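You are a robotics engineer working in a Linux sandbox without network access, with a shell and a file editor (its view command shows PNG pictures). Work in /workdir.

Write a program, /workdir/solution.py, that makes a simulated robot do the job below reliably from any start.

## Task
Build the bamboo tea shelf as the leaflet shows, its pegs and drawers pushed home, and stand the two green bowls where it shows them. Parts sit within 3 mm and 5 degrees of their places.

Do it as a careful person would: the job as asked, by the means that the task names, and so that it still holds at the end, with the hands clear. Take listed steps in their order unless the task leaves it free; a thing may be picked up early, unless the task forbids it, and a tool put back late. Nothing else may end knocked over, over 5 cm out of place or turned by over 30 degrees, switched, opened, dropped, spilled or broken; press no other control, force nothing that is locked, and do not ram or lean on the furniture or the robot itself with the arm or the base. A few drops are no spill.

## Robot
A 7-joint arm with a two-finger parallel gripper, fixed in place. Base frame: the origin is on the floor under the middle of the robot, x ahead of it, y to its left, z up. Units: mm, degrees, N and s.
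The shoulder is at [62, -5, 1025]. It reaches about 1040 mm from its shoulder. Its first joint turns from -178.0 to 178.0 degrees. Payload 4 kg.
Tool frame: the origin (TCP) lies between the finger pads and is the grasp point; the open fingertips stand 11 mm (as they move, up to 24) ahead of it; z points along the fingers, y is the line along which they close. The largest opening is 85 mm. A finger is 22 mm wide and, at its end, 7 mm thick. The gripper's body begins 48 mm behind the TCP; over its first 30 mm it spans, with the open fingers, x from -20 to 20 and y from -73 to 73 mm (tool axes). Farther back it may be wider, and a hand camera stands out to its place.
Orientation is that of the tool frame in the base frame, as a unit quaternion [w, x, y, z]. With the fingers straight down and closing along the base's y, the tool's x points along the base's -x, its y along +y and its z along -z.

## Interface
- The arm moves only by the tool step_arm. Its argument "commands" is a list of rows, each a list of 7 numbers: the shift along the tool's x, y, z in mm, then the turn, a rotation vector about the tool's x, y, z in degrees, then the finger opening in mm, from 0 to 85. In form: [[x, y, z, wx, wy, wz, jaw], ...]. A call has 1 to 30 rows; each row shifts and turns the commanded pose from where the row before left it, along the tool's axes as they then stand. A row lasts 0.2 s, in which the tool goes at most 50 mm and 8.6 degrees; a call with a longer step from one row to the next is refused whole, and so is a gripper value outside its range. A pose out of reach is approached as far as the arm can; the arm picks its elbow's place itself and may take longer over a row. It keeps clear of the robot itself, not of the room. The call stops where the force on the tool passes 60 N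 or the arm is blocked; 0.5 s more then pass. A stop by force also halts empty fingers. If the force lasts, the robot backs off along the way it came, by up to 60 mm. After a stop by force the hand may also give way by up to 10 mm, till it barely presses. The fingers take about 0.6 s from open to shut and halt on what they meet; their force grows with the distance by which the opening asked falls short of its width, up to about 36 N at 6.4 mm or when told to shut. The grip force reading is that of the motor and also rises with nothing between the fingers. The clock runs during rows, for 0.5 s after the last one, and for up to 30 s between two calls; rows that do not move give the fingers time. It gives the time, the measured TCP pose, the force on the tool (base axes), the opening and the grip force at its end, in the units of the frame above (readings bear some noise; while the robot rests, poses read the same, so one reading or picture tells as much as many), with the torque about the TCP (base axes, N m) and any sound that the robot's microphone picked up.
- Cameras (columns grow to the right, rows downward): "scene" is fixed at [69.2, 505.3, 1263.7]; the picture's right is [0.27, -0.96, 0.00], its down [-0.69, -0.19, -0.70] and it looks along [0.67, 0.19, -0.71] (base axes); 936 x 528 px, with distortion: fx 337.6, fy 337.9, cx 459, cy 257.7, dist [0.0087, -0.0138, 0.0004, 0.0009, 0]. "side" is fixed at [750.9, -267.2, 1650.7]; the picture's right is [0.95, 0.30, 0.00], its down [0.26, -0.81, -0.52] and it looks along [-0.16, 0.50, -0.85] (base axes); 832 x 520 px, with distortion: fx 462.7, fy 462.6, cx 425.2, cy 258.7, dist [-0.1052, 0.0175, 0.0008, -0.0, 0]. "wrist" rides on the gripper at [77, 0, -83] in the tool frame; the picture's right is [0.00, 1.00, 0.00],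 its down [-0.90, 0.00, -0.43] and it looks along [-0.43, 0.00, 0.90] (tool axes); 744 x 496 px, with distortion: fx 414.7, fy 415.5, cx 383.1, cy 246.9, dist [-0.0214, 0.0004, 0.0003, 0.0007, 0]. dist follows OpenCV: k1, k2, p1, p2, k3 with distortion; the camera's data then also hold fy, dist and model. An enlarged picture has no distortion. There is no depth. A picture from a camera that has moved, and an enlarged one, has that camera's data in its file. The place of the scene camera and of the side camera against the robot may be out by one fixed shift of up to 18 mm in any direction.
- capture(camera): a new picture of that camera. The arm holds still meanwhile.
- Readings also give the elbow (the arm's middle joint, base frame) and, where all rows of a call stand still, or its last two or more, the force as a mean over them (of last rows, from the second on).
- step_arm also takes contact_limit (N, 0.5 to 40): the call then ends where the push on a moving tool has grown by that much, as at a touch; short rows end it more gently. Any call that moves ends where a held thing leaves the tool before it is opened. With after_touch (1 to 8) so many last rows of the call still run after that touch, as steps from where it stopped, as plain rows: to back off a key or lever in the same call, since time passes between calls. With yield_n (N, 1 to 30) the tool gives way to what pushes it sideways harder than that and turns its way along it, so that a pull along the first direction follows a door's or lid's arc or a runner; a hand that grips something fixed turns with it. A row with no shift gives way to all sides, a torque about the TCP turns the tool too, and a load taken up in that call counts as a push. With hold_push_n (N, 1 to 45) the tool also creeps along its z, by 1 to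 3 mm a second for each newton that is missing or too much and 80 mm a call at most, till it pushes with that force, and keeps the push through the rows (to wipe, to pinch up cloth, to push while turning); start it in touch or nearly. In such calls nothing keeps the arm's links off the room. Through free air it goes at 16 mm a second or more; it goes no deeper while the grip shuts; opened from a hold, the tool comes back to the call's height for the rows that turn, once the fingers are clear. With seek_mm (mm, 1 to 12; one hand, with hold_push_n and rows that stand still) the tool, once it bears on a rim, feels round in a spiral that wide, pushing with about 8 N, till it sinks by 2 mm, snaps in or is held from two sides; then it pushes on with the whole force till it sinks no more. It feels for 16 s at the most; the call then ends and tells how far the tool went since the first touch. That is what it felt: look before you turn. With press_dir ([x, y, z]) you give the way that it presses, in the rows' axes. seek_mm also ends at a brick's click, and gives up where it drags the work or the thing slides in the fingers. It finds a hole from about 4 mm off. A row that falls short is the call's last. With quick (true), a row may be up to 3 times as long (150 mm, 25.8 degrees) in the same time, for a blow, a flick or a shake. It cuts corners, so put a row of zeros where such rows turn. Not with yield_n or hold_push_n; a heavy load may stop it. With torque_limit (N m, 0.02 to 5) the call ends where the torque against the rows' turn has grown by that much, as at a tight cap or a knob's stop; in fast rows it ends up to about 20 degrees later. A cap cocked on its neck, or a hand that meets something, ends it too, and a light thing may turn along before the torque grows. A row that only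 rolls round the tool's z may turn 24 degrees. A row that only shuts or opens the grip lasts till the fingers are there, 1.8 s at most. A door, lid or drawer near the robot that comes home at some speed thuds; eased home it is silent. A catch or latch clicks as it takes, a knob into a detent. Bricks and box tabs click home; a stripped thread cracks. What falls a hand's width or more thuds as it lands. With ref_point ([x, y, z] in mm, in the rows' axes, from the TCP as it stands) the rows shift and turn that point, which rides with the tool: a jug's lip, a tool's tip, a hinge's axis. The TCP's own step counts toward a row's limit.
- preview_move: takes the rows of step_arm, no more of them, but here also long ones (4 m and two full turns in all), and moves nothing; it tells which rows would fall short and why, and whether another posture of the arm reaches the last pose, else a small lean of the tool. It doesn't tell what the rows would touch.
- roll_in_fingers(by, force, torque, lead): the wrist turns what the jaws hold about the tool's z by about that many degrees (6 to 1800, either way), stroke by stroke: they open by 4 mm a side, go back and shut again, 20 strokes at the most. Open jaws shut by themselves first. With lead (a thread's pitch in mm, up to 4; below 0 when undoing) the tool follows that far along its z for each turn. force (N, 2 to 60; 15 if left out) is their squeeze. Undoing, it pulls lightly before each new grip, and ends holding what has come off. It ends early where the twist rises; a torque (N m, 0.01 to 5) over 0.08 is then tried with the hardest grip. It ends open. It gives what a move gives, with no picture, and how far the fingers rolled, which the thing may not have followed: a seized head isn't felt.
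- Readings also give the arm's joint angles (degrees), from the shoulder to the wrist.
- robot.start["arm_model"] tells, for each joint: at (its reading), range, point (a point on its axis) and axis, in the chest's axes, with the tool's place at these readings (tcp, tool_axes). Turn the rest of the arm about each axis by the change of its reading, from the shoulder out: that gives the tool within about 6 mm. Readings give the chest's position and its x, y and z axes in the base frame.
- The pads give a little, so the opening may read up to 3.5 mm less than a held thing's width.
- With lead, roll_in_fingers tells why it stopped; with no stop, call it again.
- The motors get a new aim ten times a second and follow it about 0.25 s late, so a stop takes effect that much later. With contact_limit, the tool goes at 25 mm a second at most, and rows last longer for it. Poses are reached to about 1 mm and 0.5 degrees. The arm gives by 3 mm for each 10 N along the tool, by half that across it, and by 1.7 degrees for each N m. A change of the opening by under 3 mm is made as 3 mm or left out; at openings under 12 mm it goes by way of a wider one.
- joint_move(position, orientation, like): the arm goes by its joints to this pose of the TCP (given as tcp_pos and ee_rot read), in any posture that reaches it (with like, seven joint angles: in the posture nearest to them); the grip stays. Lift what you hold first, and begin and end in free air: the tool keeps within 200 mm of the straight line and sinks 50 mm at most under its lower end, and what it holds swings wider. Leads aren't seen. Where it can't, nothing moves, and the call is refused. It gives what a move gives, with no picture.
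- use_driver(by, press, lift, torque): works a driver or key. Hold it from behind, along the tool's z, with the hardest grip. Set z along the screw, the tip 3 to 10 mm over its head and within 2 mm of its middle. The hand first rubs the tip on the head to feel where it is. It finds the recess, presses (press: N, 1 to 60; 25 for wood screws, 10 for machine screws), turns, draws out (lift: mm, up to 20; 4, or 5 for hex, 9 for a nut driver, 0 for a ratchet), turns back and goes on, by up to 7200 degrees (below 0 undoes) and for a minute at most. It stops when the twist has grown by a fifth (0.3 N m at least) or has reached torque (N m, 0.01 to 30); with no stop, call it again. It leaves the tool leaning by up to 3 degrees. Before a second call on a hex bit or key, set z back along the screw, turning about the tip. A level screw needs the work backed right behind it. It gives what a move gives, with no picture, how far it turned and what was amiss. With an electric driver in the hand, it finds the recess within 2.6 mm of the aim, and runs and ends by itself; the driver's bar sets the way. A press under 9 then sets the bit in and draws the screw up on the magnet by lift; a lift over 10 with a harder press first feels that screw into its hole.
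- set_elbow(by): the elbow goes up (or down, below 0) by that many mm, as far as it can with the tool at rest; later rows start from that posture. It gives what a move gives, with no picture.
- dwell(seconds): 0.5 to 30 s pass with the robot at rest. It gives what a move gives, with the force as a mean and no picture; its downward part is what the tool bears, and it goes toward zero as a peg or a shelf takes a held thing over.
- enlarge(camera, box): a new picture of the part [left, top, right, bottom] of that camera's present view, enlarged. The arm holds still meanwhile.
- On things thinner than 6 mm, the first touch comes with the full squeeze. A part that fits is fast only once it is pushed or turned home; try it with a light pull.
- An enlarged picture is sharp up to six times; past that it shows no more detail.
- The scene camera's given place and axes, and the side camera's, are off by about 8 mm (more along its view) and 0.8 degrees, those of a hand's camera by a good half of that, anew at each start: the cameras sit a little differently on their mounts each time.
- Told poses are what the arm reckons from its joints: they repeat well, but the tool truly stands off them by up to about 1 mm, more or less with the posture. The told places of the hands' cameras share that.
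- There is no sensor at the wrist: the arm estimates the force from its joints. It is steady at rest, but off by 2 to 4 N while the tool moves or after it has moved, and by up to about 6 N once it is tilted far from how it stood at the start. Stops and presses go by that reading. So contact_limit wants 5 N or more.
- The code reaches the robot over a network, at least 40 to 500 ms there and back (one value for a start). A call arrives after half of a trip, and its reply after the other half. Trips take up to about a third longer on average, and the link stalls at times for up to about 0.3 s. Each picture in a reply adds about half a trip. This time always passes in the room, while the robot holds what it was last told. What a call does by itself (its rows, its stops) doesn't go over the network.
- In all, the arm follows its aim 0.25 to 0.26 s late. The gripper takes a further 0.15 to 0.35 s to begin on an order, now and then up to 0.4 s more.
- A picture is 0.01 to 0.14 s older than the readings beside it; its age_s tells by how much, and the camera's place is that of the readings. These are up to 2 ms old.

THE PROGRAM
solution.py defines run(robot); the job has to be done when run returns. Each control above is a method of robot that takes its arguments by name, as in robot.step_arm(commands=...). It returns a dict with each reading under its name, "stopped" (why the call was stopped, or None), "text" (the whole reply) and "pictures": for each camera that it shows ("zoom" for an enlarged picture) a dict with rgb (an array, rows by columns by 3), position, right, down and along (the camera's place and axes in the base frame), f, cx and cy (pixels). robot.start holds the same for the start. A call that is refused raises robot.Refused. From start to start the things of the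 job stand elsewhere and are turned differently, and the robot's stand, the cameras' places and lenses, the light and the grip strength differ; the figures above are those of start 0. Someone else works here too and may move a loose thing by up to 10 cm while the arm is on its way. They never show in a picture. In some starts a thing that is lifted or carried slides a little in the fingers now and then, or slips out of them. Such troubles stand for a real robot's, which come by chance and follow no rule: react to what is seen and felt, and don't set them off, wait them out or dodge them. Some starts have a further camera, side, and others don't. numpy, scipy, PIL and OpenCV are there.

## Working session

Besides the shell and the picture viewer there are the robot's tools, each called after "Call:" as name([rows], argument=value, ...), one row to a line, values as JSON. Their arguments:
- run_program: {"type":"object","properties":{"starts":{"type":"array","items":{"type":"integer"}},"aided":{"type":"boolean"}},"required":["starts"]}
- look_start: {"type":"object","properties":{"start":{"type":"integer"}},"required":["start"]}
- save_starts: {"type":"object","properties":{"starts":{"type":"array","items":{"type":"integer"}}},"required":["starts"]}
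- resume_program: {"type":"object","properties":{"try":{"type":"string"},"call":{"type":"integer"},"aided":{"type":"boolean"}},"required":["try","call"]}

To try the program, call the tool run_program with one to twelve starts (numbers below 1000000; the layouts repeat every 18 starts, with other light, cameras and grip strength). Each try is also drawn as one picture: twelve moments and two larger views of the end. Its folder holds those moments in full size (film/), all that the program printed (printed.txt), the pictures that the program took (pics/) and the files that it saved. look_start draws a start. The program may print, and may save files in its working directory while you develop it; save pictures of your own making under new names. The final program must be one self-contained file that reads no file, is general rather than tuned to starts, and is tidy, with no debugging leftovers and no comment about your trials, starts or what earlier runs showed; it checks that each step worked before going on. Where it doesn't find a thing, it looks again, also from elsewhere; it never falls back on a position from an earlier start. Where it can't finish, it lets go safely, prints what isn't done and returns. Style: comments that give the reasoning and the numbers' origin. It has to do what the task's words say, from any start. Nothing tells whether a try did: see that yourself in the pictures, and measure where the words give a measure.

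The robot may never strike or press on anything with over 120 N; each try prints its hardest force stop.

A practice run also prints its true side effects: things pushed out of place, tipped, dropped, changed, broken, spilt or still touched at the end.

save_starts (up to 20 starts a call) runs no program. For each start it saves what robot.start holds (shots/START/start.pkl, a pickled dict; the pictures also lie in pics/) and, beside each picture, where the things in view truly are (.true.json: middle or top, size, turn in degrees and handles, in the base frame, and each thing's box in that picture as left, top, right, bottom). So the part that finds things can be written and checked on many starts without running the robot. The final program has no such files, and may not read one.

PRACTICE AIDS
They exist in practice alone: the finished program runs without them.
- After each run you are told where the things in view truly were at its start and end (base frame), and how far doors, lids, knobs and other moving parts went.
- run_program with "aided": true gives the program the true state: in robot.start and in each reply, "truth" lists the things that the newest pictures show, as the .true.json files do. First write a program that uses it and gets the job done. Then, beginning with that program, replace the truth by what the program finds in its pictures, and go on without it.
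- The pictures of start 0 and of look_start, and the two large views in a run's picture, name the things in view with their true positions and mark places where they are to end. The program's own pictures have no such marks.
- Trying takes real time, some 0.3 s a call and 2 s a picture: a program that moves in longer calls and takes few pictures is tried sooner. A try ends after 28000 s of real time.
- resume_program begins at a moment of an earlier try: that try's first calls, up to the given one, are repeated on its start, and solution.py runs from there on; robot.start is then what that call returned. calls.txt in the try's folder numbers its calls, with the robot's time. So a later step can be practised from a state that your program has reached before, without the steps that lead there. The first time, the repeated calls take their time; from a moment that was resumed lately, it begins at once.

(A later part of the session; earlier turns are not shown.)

```bash
cd /workdir; cat src/50_arm.py src/60_job.py
```

```text
# ------------------------------------------------------------------ the arm

class Trouble(Exception):
    """A step did not work out; the caller looks again and retries, or gives up."""


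class OutOfReach(Trouble):
    """The hand cannot get to a pose; it still stands in free air."""


class Kinematics:
    """The arm's geometry, as the robot tells it, to judge what is in reach and in which posture."""

    def __init__(self, start):
        model = start["arm_model"]
        chest = pose(np.array(start["chest axes"]).T, start["chest position"])
        self.rest = np.array(model["at"])
        self.limits = np.array(model["range"])
        self.points = apply(chest, model["point"])
        self.axes = unit(np.array(model["axis"]) @ chest[:3, :3].T)
        self.tool = chest @ pose(Rotation.from_matrix(np.array(model["tool_axes"]).T).as_matrix(), model["tcp"])
        self.shoulder = self.points[1]
        self.hand = np.linalg.norm(self.tool[:3, 3] - self.points[5])
        bent = np.zeros((2, 7))
        bent[:, 3] = self.limits[3, ::-1]
        self.folded, self.stretched = np.linalg.norm(self.forward(bent)[1][:, 5] - self.shoulder, axis=1)

    def forward(self, joints):
        """Tool poses, and the joints' points and axes, for rows of joint angles."""
        joints = np.atleast_2d(joints)
        T = np.tile(np.eye(4), (len(joints), 1, 1))
        points, axes = [], []
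        for point, axis, angle in zip(self.points, self.axes, np.radians(joints - self.rest).T):
            points.append(T[:, :3, :3] @ point + T[:, :3, 3])
            axes.append(T[:, :3, :3] @ axis)
            K = np.cross(np.eye(3), axis)
            link = np.tile(np.eye(4), (len(joints), 1, 1))
            link[:, :3, :3] += np.sin(angle)[:, None, None] * K + (1 - np.cos(angle))[:, None, None] * (K @ K)
            link[:, :3, 3] = point - link[:, :3, :3] @ point
            T = T @ link
        return T @ self.tool, np.stack(points, 1), np.stack(axes, 1)

    def _descend(self, q, goals, rounds):
        """Damped least squares; the spare joint holds the elbow up and the joints off their ends."""
        low, high = self.limits.T
        for _ in range(rounds):
            T, points, axes = self.forward(q)
            twist = Rotation.from_matrix(goals[:, :3, :3] @ T[:, :3, :3].transpose(0, 2, 1)).as_rotvec()
            miss = np.c_[(goals[:, :3, 3] - T[:, :3, 3]) / 300, twist]
            J = np.concatenate([np.cross(axes, T[:, None, :3, 3] - points) / 300, axes], 2).transpose(0, 2, 1)
            room = np.minimum(q - low, high - q)
            wish = np.radians(0.3 * np.clip(22 - room, 0, None) * np.sign(low + high - 2 * q))
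            wish[:, 2] -= 0.03 * np.radians(q[:, 2])
            rest = miss - np.einsum("nij,nj->ni", J, wish)
            gain = np.linalg.solve(J @ J.transpose(0, 2, 1) + 0.002 * np.eye(6), rest[..., None])[..., 0]
            step = np.degrees(wish + np.einsum("nij,ni->nj", J, gain))
            step *= 20 / np.maximum(np.abs(step).max(1, keepdims=True), 20)
            q = np.clip(q + step, low, high)
        return q, np.linalg.norm(miss, axis=1) < 0.012

    def strain(self, q, reached):
        """0 for an easy posture, more near a joint's end or with the elbow low, infinite if unfit."""
        low, high = self.limits.T
        room = np.minimum(q - low, high - q)
        room[:, 3] = np.minimum(q[:, 3] - low[3] - 8, 2 * (high[3] - q[:, 3]))
        elbow = self.forward(q)[1][:, 3, 2] - self.shoulder[2]
        cost = np.sum((np.clip(25 - room, 0, None) / 15) ** 2, 1) + (q[:, 2] / 60) ** 2 + np.clip(150 - elbow, 0, None) / 200
        # The mast stands behind the shoulder, so the upper arm must not lean far back.
        cost += (np.clip(-q[:, 1], 0, None) / 8) ** 2
        sound = reached & (room.min(1) > 2) & (elbow > 10) & (np.abs(q[:, 2]) < 85) & (q[:, 1] > -14)
        return np.where(sound, cost, np.inf)

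    def guess(self, tools):
        """A quick stand-in for the strain of many tool poses, from where they put the wrist."""
        wrist = tools[:, :3, 3] - self.hand * tools[:, :3, 2] - self.shoulder
        span = np.linalg.norm(wrist, axis=1)
        room = np.minimum(span - self.folded, self.stretched - span)
        # The last joint ends where the camera is on the robot's side of the hand.
        inward = np.abs(wrap(heading(tools[:, :3, 0].T) - heading(-wrist.T)))
        cost = (np.clip(70 - room, 0, None) / 45) ** 2 + (np.clip(40 - inward, 0, None) / 35) ** 2
        return np.where(room > 15, cost, np.inf)

    def rise(self, T, level):
        """Tool poses from T up to a level. Near full stretch the hand has to come closer as it rises."""
        wrist = backed(T, self.hand)[:3, 3] - self.shoulder
        span, poses = max(self.stretched - 30, np.linalg.norm(wrist)), []
        for height in np.linspace(0, max(0, level - T[2, 3]), 3)[1:]:
            over = np.linalg.norm(wrist[:2]) - np.sqrt(max(span ** 2 - (wrist[2] + height) ** 2, 0))
            poses.append(shift(*(-max(over, 0) * unit(wrist[:2])), height) @ T)
        return poses

    def solve(self, goals):
        """The easiest posture for each tool pose, and its strain."""
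        goals = np.asarray(goals).reshape(-1, 4, 4)
        azimuth = heading((goals[:, :3, 3] - 300 * goals[:, :3, 2] - self.shoulder).T)
        roll = wrap(heading(goals[:, :3, 0].T) - azimuth)
        seeds = []
        for swivel, wrist, extra in ((0, 55, 0), (0, -20, 0), (40, 55, 0), (-40, 55, 0), (0, 55, 360)):
            seed = np.tile([0.0, 35, swivel, 90, 0, wrist, 0], (len(goals), 1))
            seed[:, 0], seed[:, 6] = azimuth + 0.5 * swivel, np.clip(roll - extra * np.sign(roll), -170, 170)
            seeds.append(seed)
        q, reached = self._descend(np.vstack(seeds), np.tile(goals, (len(seeds), 1, 1)), 40)
        cost = self.strain(q, reached).reshape(len(seeds), -1)
        best, each = cost.argmin(0), np.arange(len(goals))
        return q.reshape(len(seeds), -1, 7)[best, each], cost[best, each]

    def follow(self, q, goals):
        """The postures that grow out of q for nearby tool poses, and their strain."""
        q, reached = self._descend(np.array(q, float).reshape(-1, 7), np.asarray(goals).reshape(-1, 4, 4), 20)
        return q, self.strain(q, reached)


class Arm:
    """Moves and readings. The rows of step_arm count from the commanded pose, so that is kept here."""

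    def __init__(self, robot):
        self.robot, self.kinematics, self.lens = robot, Kinematics(robot.start), Lens()
        self._read(robot.start)
        self.aim, self.trust, self.jaw = self.tool.copy(), 1, 85.0

    def _read(self, reply):
        w, x, y, z = reply["ee_rot"]
        self.tool = pose(Rotation.from_quat([x, y, z, w]).as_matrix(), reply["tcp_pos"])
        self.force = np.array(reply["contact_force"])
        self.gap, self.joints = reply["finger_gap"], np.array(reply["joint angles"])
        self.stopped, self.text = reply["stopped"], reply["text"]

    def _rows(self, path, step, twist):
        rows, here = [], self.aim
        for goal in path:
            way, spin = goal[:3, 3] - here[:3, 3], rotvec(inv(here) @ goal)
            n = int(max(np.ceil(np.linalg.norm(way) / step - 1e-6), np.ceil(np.linalg.norm(spin) / twist - 1e-6)))
            for _ in range(n):
                row = np.r_[here[:3, :3].T @ way / n, spin / n]
                rows.append([float(v) for v in row] + [float(self.jaw)])
                here = here @ small_pose(row)
        return rows

    def move(self, *path, step=30.0, twist=7.0, rest=0, **options):
        """Go straight through the poses. True if it got there, False after a touch or a stop."""
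        rows = self._rows(path, step, twist) + [[0.0] * 6 + [float(self.jaw)]] * rest
        for first in range(0, len(rows), 30):
            line = [self.aim]
            for row in rows[first:first + 30]:
                line.append(line[-1] @ small_pose(np.array(row[:6])))
            self._read(self.robot.step_arm(commands=rows[first:first + 30], **options))
            if self.stopped:
                self._after_stop(line)
                if "left the tool" in self.stopped:
                    raise Trouble("the part left the fingers")
                return False
            self.aim = line[-1]
            # A pose is reached to 1 mm and 0.5 degrees, and the arm gives 3 mm for each 10 N, which it may
            # read 4 N low; more is a shortfall.
            off, askew = distance(self.aim, self.tool)
            load = np.linalg.norm(self.force)
            if off > 2.5 + 0.6 * load or askew > 1.5 + 0.2 * load:
                self.aim, self.trust = self.tool.copy(), 1
                return False
        return True

    def _after_stop(self, line):
        """After a touch the command lies on the rows' line where the tool got to; else at the tool."""
        here, self.aim, nearest = self.tool[:3, 3], self.tool.copy(), 3.0
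        for a, b in zip(line, line[1:]) if "row's line" in self.stopped else ():
            way = b[:3, 3] - a[:3, 3]
            at = a[:3, 3] + way * np.clip((here - a[:3, 3]) @ way / max(way @ way, 1e-9), 0, 1)
            if np.linalg.norm(at - here) < nearest:
                self.aim, nearest = pose(a[:3, :3], at), np.linalg.norm(at - here)
        if nearest == 3.0:
            self.trust = 1

    def glide(self, *path, **options):
        """A move through free air, which has to arrive."""
        arrived = self.move(*path, **options)
        if not arrived and not self.stopped and distance(self.tool, path[-1])[0] < 10:
            # The command was not quite where it was thought to be; by now that is set right.
            arrived = self.move(path[-1], step=5, rest=1)
        if not arrived:
            raise Trouble("the arm did not get where it should: " + (self.stopped or "out of reach"))
        # The tool scatters about its command, so the mean of the misses tells where the command is.
        self.trust = min(self.trust + 1, 8)
        self.aim = self.aim @ small_pose(difference(self.aim, self.tool) / self.trust)

    def fingers(self, opening):
        self.jaw = float(np.clip(opening, 0, 85))
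        self._read(self.robot.step_arm(commands=[[0.0] * 6 + [self.jaw]]))

    def reaches(self, *path):
        """Whether the robot itself expects to get through the poses from where it stands."""
        rows = self._rows(path, 1000, 90)
        return not rows or "fall short" not in self.robot.preview_move(commands=rows[:30])["text"]

    def swing(self, goal, joints):
        """Go by the joints to a pose, in the given posture."""
        x, y, z, w = (float(v) for v in Rotation.from_matrix(goal[:3, :3]).as_quat())
        try:
            self._read(self.robot.joint_move(position=[float(v) for v in goal[:3, 3]], orientation=[w, x, y, z],
                                             like=[float(v) for v in joints]))
        except self.robot.Refused as refusal:
            raise OutOfReach(f"the arm found no way: {refusal}") from None
        arrived = not self.stopped and distance(goal, self.tool)[0] < 4
        self.aim, self.trust = (goal if arrived else self.tool).copy(), 1
        if not arrived:
            raise Trouble("the arm did not get where it should: " + (self.stopped or "out of reach"))

    def look(self, box=None):
        """A picture from the hand, or an enlarged part of it."""
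        if box is None:
            picture = self.robot.capture(camera="wrist")["pictures"]["wrist"]
        else:
            picture = self.robot.enlarge(camera="wrist", box=[int(v) for v in box])["pictures"]["zoom"]
        view = View(picture, self.lens, gap=self.gap)
        # The camera's axes are told to more places than the tool's, so the tool is reckoned from them.
        view.tool = view.told @ inv(CAMERA_IN_TOOL)
        return view

    def close_up(self, view, shape, T):
        """The picture itself for a large part; for a peg, its surroundings three times enlarged."""
        if shape is not SHAPES["peg"]:
            return view
        half = np.array([view.width, view.height]) / 6
        middle = np.clip(view.project(apply(T, shape.middle)), half, 5 * half - 1)
        return self.look(np.r_[middle - half, middle + half])


# ------------------------------------------------------------------ the bench

DOWN = np.diag([-1.0, 1, -1, 1])   # fingers down, closing along y, the camera on the -x side


class Thing:
    def __init__(self, kind, T):
        self.kind, self.pose, self.shape = kind, T, SHAPES[kind]
        self.place = None      # its place in the shelf's axes, once it is built in
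        self.lost = False      # it is not where `pose` says

    @property
    def middle(self):
        return apply(self.pose, self.shape.middle)


@functools.lru_cache(None)
def part_points(kind):
    return skin(SHAPES[kind].pieces, 5)


class Bench:
    """What is on the table, and the moves and looks that every step needs."""

    def __init__(self, robot):
        self.arm = Arm(robot)
        self.things, self.table = [], None
        self.held, self.grip, self.in_hand = None, None, None
        self.failed = []       # poses of the tool at which something went wrong

    def others(self, *leave_out):
        """What may hide a thing from the camera."""
        return [(t.shape, t.pose, -0.2 if t.place is not None or t.kind in FIXTURES else 1.0) for t in self.things
                if t not in leave_out and t is not self.held and not t.lost]

    def clearance(self, points, leave_out=(), most=30.0):
        """The least distance, up to `most`, between points and the table or the things on it."""
        least = most if self.table is None else min(most, points[:, 2].min() - self.table)
        lo, hi = points.min(0), points.max(0)
        for thing in self.things:
            middle = thing.middle
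            if least < 0 or thing in leave_out or thing is self.held or thing.lost or (
                    np.linalg.norm(middle - middle.clip(lo, hi)) > thing.shape.radius + least):
                continue
            local = apply(inv(thing.pose), points)
            local = local[((local > thing.shape.lo - least) & (local < thing.shape.hi + least)).all(1)]
            if len(local):
                least = min(least, thing.shape.gap(local).min())
        return least

    def room(self, tool, gap, *leave_out):
        """The clearance of the hand at a pose, with the fingers that far open."""
        return self.clearance(apply(tool, hand_points(int(round(gap)))), leave_out)

    def in_sight(self, tool, gap, points, *leave_out):
        """The share of some points that the hand's camera would see; it takes in 81 by 59 degrees."""
        camera = tool @ CAMERA_IN_TOOL
        local = apply(inv(camera), points)
        seen = (np.abs(local[:, :2]) < local[:, 2:] * (0.85, 0.57)).all(1)
        hand = [(finger_shape(gap), tool, 0)] + ([(self.held.shape, tool @ self.in_hand, 0)] if self.held else [])
        for shape, T, _ in self.others(*leave_out) + hand:
            seen &= ~shape.blocks(apply(inv(T), points), apply(inv(T), camera[:3, 3]))
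        return seen.mean()

    def awkward(self, tools):
        """A quick cost of tool poses: their lean, their reach, and whether one like them has failed before."""
        leaning = np.degrees(np.arccos(np.clip(-tools[:, 2, 2], -1, 1)))
        cost = np.where(leaning < 66, (leaning / 40) ** 2 + self.arm.kinematics.guess(tools), np.inf)
        for T in self.failed:
            cost += 1.5 * (np.linalg.norm(tools[:, :3, 3] - T[:3, 3], axis=1) < 40) * (
                np.einsum("nij,ij->n", tools[:, :3, :3], T[:3, :3]) > 2.9)
        return cost

    def tight(self, tool, stations, *leave_out):
        """What little room and a strained posture add to that, at a pose and the (pose, opening) round it."""
        kinematics, room = self.arm.kinematics, 4.0
        for T, gap in stations:
            room = min(room, self.room(T, gap, *leave_out))
            if room < 0.7:
                return np.inf
        joints, strain = kinematics.solve([tool])
        if np.isfinite(strain[0]):
            strain = kinematics.follow([joints[0]] * len(stations), [T for T, _ in stations])[1]
        return max(0, strain.max() - kinematics.guess(tool[None])[0]) + (4 - room) / 6

    def _route(self, goal, joints):
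        """The lowest way to a pose that clears everything: up, round as the joints would go, down."""
        arm, kinematics = self.arm, self.arm.kinematics
        load = hand_points(int(round(arm.gap)))
        if self.held:
            load = np.vstack([load, apply(self.in_hand, part_points(self.held.kind))])
        start = arm.aim
        far = distance(start, goal)[0] > 140
        snug = min(25.0, *(self.clearance(apply(T, load)) - 2 for T in (start, goal)))
        for level in min(start[2, 3], goal[2, 3]) + np.r_[-500, 0:400:20]:
            up, down = kinematics.rise(start, level), kinematics.rise(goal, level)[::-1]
            q = kinematics.follow([arm.joints, joints], [up[-1], down[0]])[0]
            count = int(np.clip(np.abs(q[1] - q[0]).max() / 5, 2, 22))
            way = list(kinematics.forward(np.linspace(q[0], q[1], count + 1))[0][1:-1]) if far or count > 6 else []
            points = [apply(T, load) for T in blend([up[-1]] + way + [down[0]], 20)]
            # A loose thing may have been moved since it was seen; those are up to 55 mm high.
            low = far and self.table is not None and min(p[:, 2].min() for p in points) < self.table + 70
            if not low and all(self.clearance(p) >= (25 if far else snug) for p in points):
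                return up, way, down + [goal], q[1]
        raise OutOfReach("no free way for the hand")

    def travel(self, goal, then=()):
        """Go through free air to a pose, in a posture that also reaches the poses `then`."""
        arm, kinematics = self.arm, self.arm.kinematics
        joints, strain = kinematics.solve([goal])
        if not np.isfinite(strain[0]):
            raise OutOfReach("a pose is out of reach")
        up, way, down, over = self._route(goal, joints[0])
        path = up + way + down
        if not arm.reaches(*path, *then):
            # Going by the joints, the tool may stray and sink by 50 mm, so that is done higher up.
            level = max(up[-1][2, 3], down[0][2, 3]) + 70
            path = kinematics.rise(goal, level)[::-1] + [goal]
            if not arm.move(*kinematics.rise(arm.aim, level), step=40) and arm.stopped:
                raise Trouble("the arm did not get where it should: " + arm.stopped)
            arm.swing(path[0], kinematics.follow(over, path[0])[0][0])
            if not arm.reaches(*path, *then):
                raise OutOfReach("a pose is out of reach")
        arm.glide(*path, step=40, twist=8, rest=1)

    def open_to(self, tool):
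        """Whether the hand, with what it holds, can stand at a pose to take a picture."""
        if self.held and self.clearance(apply(tool @ self.in_hand, part_points(self.held.kind))) < 15:
            return False
        return self.room(tool, self.arm.gap) > 15 and self.arm.kinematics.solve([tool])[1][0] < 3

    def looks(self, tools, count, look=None):
        """Pictures from the first `count` of some tool poses that the hand can get to."""
        views = []
        for tool in tools:
            if len(views) < count and self.open_to(tool):
                with contextlib.suppress(OutOfReach):
                    self.travel(tool)
                    views.append((look or self.arm.look)())
        return views


# ------------------------------------------------------------------ choosing a grip

Plan = collections.namedtuple("Plan", "cost grip start goal")
FROM_ABOVE = [shift(z=40), SAME]


class Planner:
    """Finds grips that work at both ends of a part's way, if need be by way of places to set it down."""

    def __init__(self, bench, thing):
        self.bench, self.thing, self.kinematics = bench, thing, bench.arm.kinematics

    def _rough(self, poses, approach):
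        """A lower bound of the cost of each grip at each pose of the part."""
        tools = np.array([g.tool for g in grips(self.thing.kind)])
        tools = ((approach[-1] @ np.array(poses))[None] @ tools[:, None]).reshape(-1, 4, 4)
        cost = self.bench.awkward(tools)
        # A part that slides in sideways wants the camera ahead of the fingers, where it sees the opening.
        way = unit(approach[-1][:2, 3] - approach[-2][:2, 3])
        if np.linalg.norm(approach[-1][:2, 3] - approach[-2][:2, 3]) > 1:
            cost += 2.5 * (1 - unit(tools[:, :2, 0]) @ way)
        return cost.reshape(-1, len(poses))

    def _exact(self, grip, end, approach):
        """What tight room and a strained posture add, with the part coming to `end` by the shifts `approach`."""
        tools = [a @ end @ grip.tool for a in approach]
        stations = [(t, grip.width) for t in tools] + [(backed(tools[-1], way), grip.opening) for way in (0, 30, 80)]
        cost = self.bench.tight(tools[-1], stations, self.thing)
        # The camera should see the part there.
        points = apply(approach[-1] @ end, part_points(self.thing.kind)[::7])
        return cost + 2 * (np.isfinite(cost) and self.bench.in_sight(tools[-1], grip.width, points, self.thing) < 0.05)

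    def _direct(self, starts, goals, approach, most=10):
        """Plans from each of the starts to one of the goals, the easiest first; few are worked out in full."""
        options = grips(self.thing.kind)
        ends = [(poses, self._rough(poses, way), way, set()) for poses, way in ((starts, FROM_ABOVE), (goals, approach))]
        own = np.array([g.cost for g in options], float)
        for _ in range(1500):
            total = own + ends[0][1].min(1) + ends[1][1].min(1)
            g = total.argmin()
            if total[g] > most:
                return
            if not options[g].fits:
                own[g] = np.inf
                continue
            best = [cost[g].argmin() for _, cost, _, _ in ends]
            for (poses, cost, way, done), i in sorted(zip(ends, best), key=lambda end: len(end[0][0])):
                if (g, i) not in done:
                    done.add((g, i))
                    # The bonus ends the search once a plan is nearly as good as any can be.
                    cost[g, i] += self._exact(options[g], poses[i], way) - 0.15
                    break
            else:
                yield Plan(total[g], options[g], starts[best[0]], goals[best[1]])
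                ends[0][1][:, best[0]] = np.inf

    def _twins(self, T):
        return [T @ twin for twin in TWINS.get(self.thing.kind, [SAME])]

    def stages(self, rest):
        """The poses in which the part could be set down, lying that way, clear of other things."""
        bench, shape, poses = self.bench, self.thing.shape, []
        lying = rest @ shift(*-shape.middle)
        lying = raised(lying, -apply(lying, shape.corners)[:, 2].min())
        for mat in bench.things:
            for (x, y), yaw in itertools.product(SPOTS.get(mat.kind, ()), range(0, 360, 30)):
                T = mat.pose @ shift(x, y, 8) @ turn(EZ, yaw) @ lying
                if bench.clearance(apply(raised(T, 13), part_points(self.thing.kind)), (self.thing, mat)) > 20:
                    poses.append(T)
        return poses

    def _via(self, goals, approach, stops):
        if not stops:
            return next(self._direct(self._twins(self.thing.pose), goals, approach), None)
        for rest in STAGE_RESTS.get(self.thing.kind, [SAME]):
            stages = self.stages(rest)
            for last in itertools.islice(self._direct(stages, goals, approach), 6) if stages else ():
                first = self._via(self._twins(last.start), FROM_ABOVE, stops - 1)
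                if first:
                    return first._replace(cost=first.cost + last.cost + 1)

    def plan(self, goal, approach):
        """The next leg of the part's way, and whether it is the last."""
        goals, approach = self._twins(goal), [goal @ a @ inv(goal) for a in approach]
        direct = self._via(goals, approach, 0)
        # A grip that costs more than this is so awkward that two easy ones may be better.
        staged = None if direct and direct.cost < 3 else self._via(goals, approach, 1)
        if direct and not (staged and staged.cost < direct.cost):
            return direct, True
        return staged or self._via(goals, approach, 2) or self._into_the_open(), False

    def _into_the_open(self):
        """Any grip at all that gets a hemmed-in part to a free spot, lying as it does."""
        stages = self.stages(pose(self.thing.pose[:3, :3]))
        return next(self._direct(self._twins(self.thing.pose), stages, FROM_ABOVE, 20), None) if stages else None
```

```bash
cd /workdir; cat src/70_survey.py src/90_main.py
```

```text
# ------------------------------------------------------------------ finding the things

def from_above(x, y, z, outward=0):
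    """The tool's pose with the camera at a point, looking down or some degrees outward, the fingers on the robot's side."""
    facing = turn(EZ, heading((x, y)) - 90) @ turn(EX, 180 + outward)
    return shift(x, y, z) @ facing @ inv(CAMERA_IN_TOOL)


def overviews(stations):
    """From this height a picture takes in 800 mm of the table, and the hand passes over the leaflet."""
    return [from_above(*apply(turn(EZ, azimuth), (radius, 0, 1190))) for azimuth, radius in stations]


def aimed(frame, point, yaw, tilt, way):
    """The tool turned and tilted against a frame, with a point `way` ahead of the fingers and in clear view."""
    return shift(*apply(frame, point)) @ turn(EZ, heading(frame[:3, 1]) + yaw) @ turn(EY, tilt) @ DOWN @ shift(44, 0, -way)


class Scout(Bench):
    """Finds the things and keeps track of them."""

    def __init__(self, robot):
        super().__init__(robot)
        self.plinth = None
        self.sway = 0          # how far the upper frame leans along the shelf

    def survey(self):
        lens = self.arm.lens
        views = self._find_plinth()
        views += self.sweep()
        lens.balance(views)
        self._fit_plinth(best_views(views, self.plinth.middle, 6), 15)
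        self.table = self.plinth.pose[2, 3]
        self._find_leaflet(views)
        # Close pictures of the plinth with the hand turned several ways tell where the camera sits on the hand,
        # and the far ones how it is turned. The hand is kept 45 mm higher, since the parts are not known yet.
        self.table += 45
        close = self.looks([aimed(self.plinth.pose, (0, 0, 20), yaw, tilt, 155) for yaw, tilt in (
            (90, 0), (180, 25), (270, 0), (180, -5), (90, 30), (270, 25), (135, 10), (225, 10))], 5)
        if self._fit_plinth(views + close, 10) < 0.6:
            raise Trouble("the plinth is not where it seemed to be")
        self.table = self.plinth.pose[2, 3]
        for leaflet in self.things[1:]:
            near = best_views(views, leaflet.pose[:3, 3], 4)
            leaflet.pose = fit(SHAPES["drawing"], leaflet.pose, near, [5, 5, 5, 1, 1, 2], self.others(leaflet))[0]
        for kind, count in LOOSE.items():
            for _ in range(count):
                T, share = find(kind, [SAME], views[-14:], self.others(), *self._whole_table())
                self.things.append(Thing(kind, self.plinth.pose if T is None else T))
                self.things[-1].lost = share < 0.5
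        self.search()
        self._find_mats(views)

    def sweep(self, extra=0):
        """Pictures of the table up to 70 degrees to both sides of the plinth, near and far."""
        middle = heading(self.plinth.middle)
        stations = ((15, 420), (48, 420), (47, 560), (38, 700), (13, 700), (-13, 700), (-38, 700), (-47, 560), (-48, 420), (-15, 420))
        return self.looks(overviews([(middle + a * (1 + extra), r - 60 * extra) for a, r in stations]), len(stations))

    def _whole_table(self):
        middle = self.plinth.middle[:2]
        return np.r_[np.maximum(middle - 620, (-150, -1000)), self.table], np.r_[np.minimum(middle + 620, 1050), self.table + 18]

    def _fit_plinth(self, views, reach):
        self.plinth.pose, share, _ = fit(self.plinth.shape, self.plinth.pose, views, [10, 10, 10, 0.1, 0.1, 3],
                                         self.others(self.plinth), reach, self.arm.lens)
        return share

    def _find_plinth(self):
        """Look further and further to the sides until the plinth shows; neither the table's height nor the
        camera's mounting is known yet, so both are fitted along with each guess."""
        lens, shape, views = self.arm.lens, SHAPES["plinth"], []
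        for azimuths in ((-40, -15, 15, 40), (65, 28, 0, -28, -65), (-90, -115, 90, 115)):
            views += self.looks(overviews([(a, 540) for a in azimuths]), 5)
            lens.balance(views)
            fits = []
            for T in guesses("plinth", [SAME], views, [], (-300, -850, 600), (950, 850, 900), 12)[:6]:
                for turned in (T, T @ turn(EZ, 180)):
                    near = best_views(views, T[:3, 3], 4)
                    found, share, count = fit(shape, turned, near, [20, 20, 20, 0.1, 0.1, 5], [], 25, lens)
                    fits.append((share * count / (count + 40), found, lens.fix))
                    lens.fix = SAME
            score, T, fix = max(fits, key=lambda f: f[0], default=(0, None, None))
            if score > 0.5:
                self.plinth, lens.fix = Thing("plinth", T), fix
                self.plinth.place = SAME
                self.things = [self.plinth]
                return views
        raise Trouble("the plinth was not found")

    def _find_leaflet(self, views):
        lo, hi = self._whole_table()
        T, share = find("drawing", [SAME], views, self.others(), lo + (0, 0, 10), hi + (0, 0, 5), 5.0)
        if share > 0.45:
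            self.things.append(Thing("leaflet", T))

    def _find_mats(self, views):
        """The grey boards have no colour to find them by, but each is square with the parts packed on it."""
        for kind, part, places in (("rack", "tall upright", [shift(x, 10) for x in (-92, -46)]),
                                   ("mat", "long board", [shift(-92, 0) @ turn(EZ, 90)])):
            fits = []
            for thing, place, yaw in itertools.product(self.things, places, (0, 180)):
                if thing.kind == part and not thing.lost:
                    T = shift(*thing.middle[:2], self.table) @ turn(EZ, heading(thing.pose[:3, 0]) + yaw) @ inv(place)
                    fits.append(fit(SHAPES[kind], T, best_views(views, T[:3, 3], 4), [8, 8, 0.1, 0.1, 0.1, 3], self.others(), 8))
            T, share, _ = max(fits, key=lambda f: f[1], default=(None, 0, 0))
            if share > 0.45:
                self.things.append(Thing(kind, T))

    def around(self, point):
        """Four pictures from above, round a point; a very near or far one is seen at a slant."""
        radius = np.linalg.norm(point[:2])
        beyond = radius - np.clip(radius, 430, 720)
        x, y = point[:2] * (1 - beyond / radius)
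        spots = [apply(turn(EZ, heading(point) + a), (75, 0, 0)) + (x, y, 0) for a in (45, 135, 225, 315, 0, 90, 180, 270)]
        self.arm.jaw = 85.0
        return self.looks([from_above(a, b, self.table + height, heading((height, beyond)))
                           for height in (340, 440) for a, b, _ in spots], 4)

    def search_round(self, point):
        """Find lost parts near a point: a moved thing goes 100 mm at most, a dropped one rolls about as far."""
        views = self.around(point)
        self.check_loose(views, point, 250)
        lo, hi = np.r_[point[:2] - 190, self.table], np.r_[point[:2] + 190, self.table]
        for thing in self.things:
            if not thing.lost:
                continue
            best = None, 0.5
            # It lies on the table or a grey board, or else on the shelf. A wrong way up fits about half
            # the edges and the right way three quarters or more.
            for tilt, (low, high) in itertools.product([SAME] + TILTS, ((0, 25), (25, 165))):
                rests = [tilt @ rest for rest in RESTS.get(thing.kind, [SAME])]
                if best[1] < 0.72:
                    best = max(best, find(thing.kind, rests, views, self.others(), lo + low * EZ, hi + high * EZ), key=lambda f: f[1])
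            if best[0] is not None:
                thing.pose, thing.lost = best[0], False

    def search(self):
        """Look for the lost parts round where they were; then over the whole table, and closely at what may be them."""
        for thing in self.things:
            if thing.lost:
                self.search_round(thing.middle)
        for extra in (0, 0.5):
            views = self.sweep(extra) if any(t.lost for t in self.things) else []
            self.check_loose(views, self.plinth.middle, 2000)
            for thing in self.things:
                if thing.lost:
                    T, _ = find(thing.kind, RESTS.get(thing.kind, [SAME]), views, self.others(), *self._whole_table())
                    if T is not None:
                        self.search_round(apply(T, thing.shape.middle))

    def refit(self, thing, views, reach=6.0):
        """Fit a loose part anew. False if the pictures should show it there and do not."""
        def fitted(height):
            return fit(thing.shape, raised(thing.pose, height), views, spread, self.others(thing), reach)

        spread = [5, 5, 3] + [200 / thing.shape.radius] * 3
        T, share, count = fitted(0)
        if share < 0.7 and count >= 20:
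            # From above, a wrong height still fits half the edges.
            T, share, count = max([(T, share, count)] + [f for f in map(fitted, (-16, -8, 8, 16)) if f[1] > share + 0.15],
                                  key=lambda f: f[1])
        if share >= 0.5 and count >= 20:
            thing.pose = T
        return share >= 0.5 or count < 20

    def check_loose(self, views, point, radius):
        """Fit the loose parts round a point anew. False if one of them is gone."""
        near = [t for t in self.things if t.kind in LOOSE and t.place is None and not t.lost and t is not self.held
                and np.linalg.norm((t.middle - point)[:2]) < radius]
        for thing in near if views else ():
            thing.lost = not self.refit(thing, best_views(views, thing.middle, 4))
        return not any(t.lost for t in near)

    def built(self):
        return [t for t in self.things if t.place is not None]

    def site(self, step):
        """Where a step's part belongs, as the shelf stands now."""
        return self.plinth.pose @ leaning(step.kind, step.place, self.sway)

    def fit_built(self, parts, views, spread, reach, sway):
        """Fit built parts as one body; gives the shelf's pose as they have it, and the share of edges seen."""
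        others = self.others(*parts)
        if self.held:
            others += [(self.held.shape, view.tool @ self.in_hand, 1.0) for view in views]
        shape = Shape.union([(t.shape, leaning(t.kind, t.place, sway)) for t in parts])
        T, share, count = fit(shape, self.plinth.pose, views, spread, others, reach)
        return (T, share) if count >= 20 else (self.plinth.pose, 1.0)

    def move_shelf(self, T, sway):
        """The shelf can only slide and turn on the table, and sway."""
        back, now = np.linalg.inv(self.plinth.pose), shift(*T[:2, 3], self.table) @ turn(EZ, heading(T[:3, 0]))
        for t in self.built():
            t.pose = now @ leaning(t.kind, t.place, sway) @ inv(leaning(t.kind, t.place, self.sway)) @ back @ t.pose
        self.sway = sway

    def _fit_frame(self, views, reach):
        """The shelf's pose, the share of its edges that was seen, and its sway."""
        frame = [t for t in self.built() if t.kind in FRAME]

        def fitted(sway, way=0.7):
            return *self.fit_built(frame, views, [way, way, 0.5, 0.05, 0.05, way / 3], max(way, 2), sway), sway

        # A few edges fit in many ways, so the shelf counts as swayed or moved only if that fits clearly better.
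        best = first = fitted(self.sway)
        if any(t.kind == "short board" for t in frame) and (first[1] < 0.7 or self.sway):
            best = max(map(fitted, range(-10, 11, 2)), key=lambda f: f[1] + 0.05 * (f[2] == 0) + 0.03 * (f[2] == self.sway))
        if best[1] < 0.8 and reach > 2:
            moved = max((fitted(sway, reach) for sway in {0, best[2]}), key=lambda f: f[1])
            if moved[1] > max(first[1] + 0.12, best[1] + 0.03):
                return moved
        return best

    def fit_shelf(self, views, reach):
        T, share, sway = self._fit_frame(views, reach)
        if share < 0.45:
            raise Trouble("the shelf does not show where it stood")
        self.move_shelf(T, sway)

    def register(self, views, reach):
        """Fit the shelf to pictures from unlike postures. In each the arm is up to 1 mm off in its own way,
        so the shelf is put at the mean and each picture's camera is shifted to agree with that."""
        fits = [(view, *self._fit_frame([view], reach)) for view in views]
        fits = [f for f in fits if f[2] >= 0.5]
        if not fits:
            raise Trouble("the shelf does not show where it stood")
        mean = np.mean([difference(self.plinth.pose, T) for _, T, _, _ in fits], 0)
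        self.move_shelf(self.plinth.pose @ small_pose(mean), max(fits, key=lambda f: f[2])[3])
        for view, T, _, _ in fits:
            view.told, view.tool = (self.plinth.pose @ inv(T) @ P for P in (view.told, view.tool))
        return [f[0] for f in fits]

    def find_shelf(self):
        """Look at the shelf from the front and from above, and search for it if it is not where it stood."""
        self.arm.jaw = 85.0
        top = max(apply(t.place, t.shape.corners)[:, 2].max() for t in self.built())
        views = self.looks([aimed(self.plinth.pose, (x, y, top / 2), yaw, tilt, way) for way in (210, 260) for x, y, yaw, tilt in (
            (-50, -50, 90, 0), (0, 0, 180, 25), (50, -50, 270, 0), (0, -30, 135, 15), (0, -30, 225, 15))], 3)
        for reach in (5, 14):
            with contextlib.suppress(Trouble):
                return self.register(views, reach)
        more = views + self.around(self.plinth.middle)
        here = np.r_[self.plinth.middle[:2], self.table]
        loose = [(t.shape, t.pose) for t in self.things if t.kind in FIXTURES]
        best = self.plinth.pose, 0.5, 0
        for T in guesses("plinth", [SAME], more, loose, here - (130, 130, 0), here + (130, 130, 4), 8)[:6]:
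            for turned in (T, T @ turn(EZ, 180)):
                self.move_shelf(turned, 0)
                best = max(best, self._fit_frame(more, 14), key=lambda f: f[1])
        self.move_shelf(best[0], best[2])
        return self.register(views, 5)


# ------------------------------------------------------------------ the whole job

class Job(Builder):
    """Goes through the leaflet's steps; after any trouble it gets clear, looks again and goes on from there."""

    def __init__(self, robot):
        super().__init__(robot)
        self.done = []
        self.bound_for = None  # the step that the held part was taken for

    def part_at(self, step):
        return next((t for t in self.things if t.place is step.place), None)

    def do(self, step):
        if self.part_at(step) is None:
            fresh = self.held is None
            if fresh:
                self.bound_for = None
                self.fetch(step)
            # After a trouble there is one more try with the same grip.
            self.bound_for = step if fresh else None
            self.place(step)
        self.settle(self.part_at(step), step)
        self.done.append(step)
        self.working = None

    def put_away(self):
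        """Set the held part down where the present grip allows: back where it came from, or on a free spot."""
        planner = Planner(self, self.held)
        goals = [self.source] + [T for rest in RESTS.get(self.held.kind, [SAME]) for T in planner.stages(rest)]
        tools = np.array([self.carrying(T) for T in goals])
        costs = self.awkward(tools)
        costs[0] += 3 if self.at_shelf(self.source[:3, 3]) else -1
        for i in np.argsort(costs)[:40]:
            stations = [(backed(tools[i], way), self.grip.opening) for way in (0, 40)]
            if np.isfinite(costs[i]) and np.isfinite(self.tight(tools[i], stations)):
                with contextlib.suppress(OutOfReach):
                    return self.set_down(goals[i])
        # With no such spot, it is lowered as it hangs, over where it came from, till it touches.
        hanging = self.arm.aim @ self.in_hand
        goal = shift(*(apply(self.source, self.held.shape.middle) - apply(hanging, self.held.shape.middle))) @ hanging
        lowest = min(apply(goal, self.held.shape.corners)[:, 2].min(), apply(self.carrying(goal), hand_points(85))[:, 2].min())
        self.set_down(raised(goal, self.table + 4 - lowest))

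    def still_held(self):
        """Whether the part is still in the fingers; if it has swung round there, its pose is found anew."""
        if self.arm.gap < 1.5 or self.arm.jaw > 0:
            return False
        share, self.in_hand = self.follow_held(self.arm.look())
        if share < 0.5:
            self.bound_for = None
        return True

    def get_clear(self, trouble):
        """Take the hand out of where it was working, and see whether it still holds its part."""
        print(f"Trouble: {trouble}.")
        arm, thing = self.arm, self.held
        if self.working is not None:
            self.failed.append(self.working)
        if thing:
            thing.pose = arm.tool @ self.in_hand
        elif arm.jaw == 0 and arm.gap > 3:
            arm.fingers(arm.gap + 12)
        # The part may leave the fingers on the way; the hand goes on all the same.
        with contextlib.suppress(Trouble):
            if self.way_out is not None:
                arm.move(shift(*self.way_out) @ arm.aim, step=4, rest=1)
        with contextlib.suppress(Trouble):
            arm.move(*arm.kinematics.rise(arm.aim, arm.aim[2, 3] + 30), step=6, rest=3)
        self.working = self.way_out = None
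        if thing and not self.still_held():
            print(f"The {thing.kind} has slipped out of the fingers.")
            thing.lost, self.held = True, None

    def inspect(self):
        """Look the shelf over: which steps want a closer look, where lost parts are, and whether a loose
        part sits at a place that is still free."""
        views = self.find_shelf()
        for step in list(self.done):
            # A part that others are built on is held by them.
            if not any(step.kind in s.base and self.part_at(s) for s in STEPS):
                left = self.way_left(self.part_at(step), step, views)
                if left is None or not -2.3 < left < 1.6:
                    self.done.remove(step)
        self.check_loose(views, self.plinth.middle, 200)
        self.adopt(views)
        self.search()
        self.adopt(views)

    def adopt(self, views):
        """A part that slipped just over its place may have dropped in."""
        for step, thing in itertools.product(STEPS, self.things):
            if thing.kind == step.kind and thing.place is None and self.part_at(step) is None:
                away = thing.middle - apply(self.plinth.pose @ step.place, thing.shape.middle)
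                if np.linalg.norm(away) < (60 if thing.lost else 5 + step.level * step.engage):
                    if self.way_left(thing, step, views) is not None:
                        thing.place, thing.lost = step.place, False

    def work(self):
        """Build till every step is done and a last look has found all at their places, or a step keeps failing."""
        setbacks, checked = collections.Counter(), True
        while max(setbacks.values(), default=0) < 10:
            step = next((s for s in STEPS if s not in self.done), None)
            try:
                if self.held and self.bound_for is not step:
                    self.put_away()
                elif not self.held and not checked:
                    before = set(self.done)
                    self.inspect()
                    setbacks.update(before - set(self.done))
                    checked = True
                elif step is None:
                    return
                else:
                    self.do(step)
                    checked = len(self.done) < len(STEPS)
            except Trouble as trouble:
                self.get_clear(trouble)
                setbacks[step] += 1
                checked = False

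    def finish(self):
        """Let go of anything held, and take the hand up and away from the shelf."""
        for _ in range(3):
            try:
                if self.held:
                    self.put_away()
                self.arm.jaw = 85.0
                self.arm.move(*self.arm.kinematics.rise(self.arm.aim, self.arm.aim[2, 3] + 60), rest=1)
                return
            except Trouble as trouble:
                self.get_clear(trouble)


def run(robot):
    job = Job(robot)
    for _ in range(3):
        try:
            job.survey()
        except Trouble as trouble:
            job.get_clear(trouble)
        else:
            job.work()
            break
    job.finish()
    missing = [step.kind for step in STEPS if step not in job.done]
    print("Not done: " + ", ".join(missing) + "." if missing else "The tea shelf is built and the bowls stand on it.")
```

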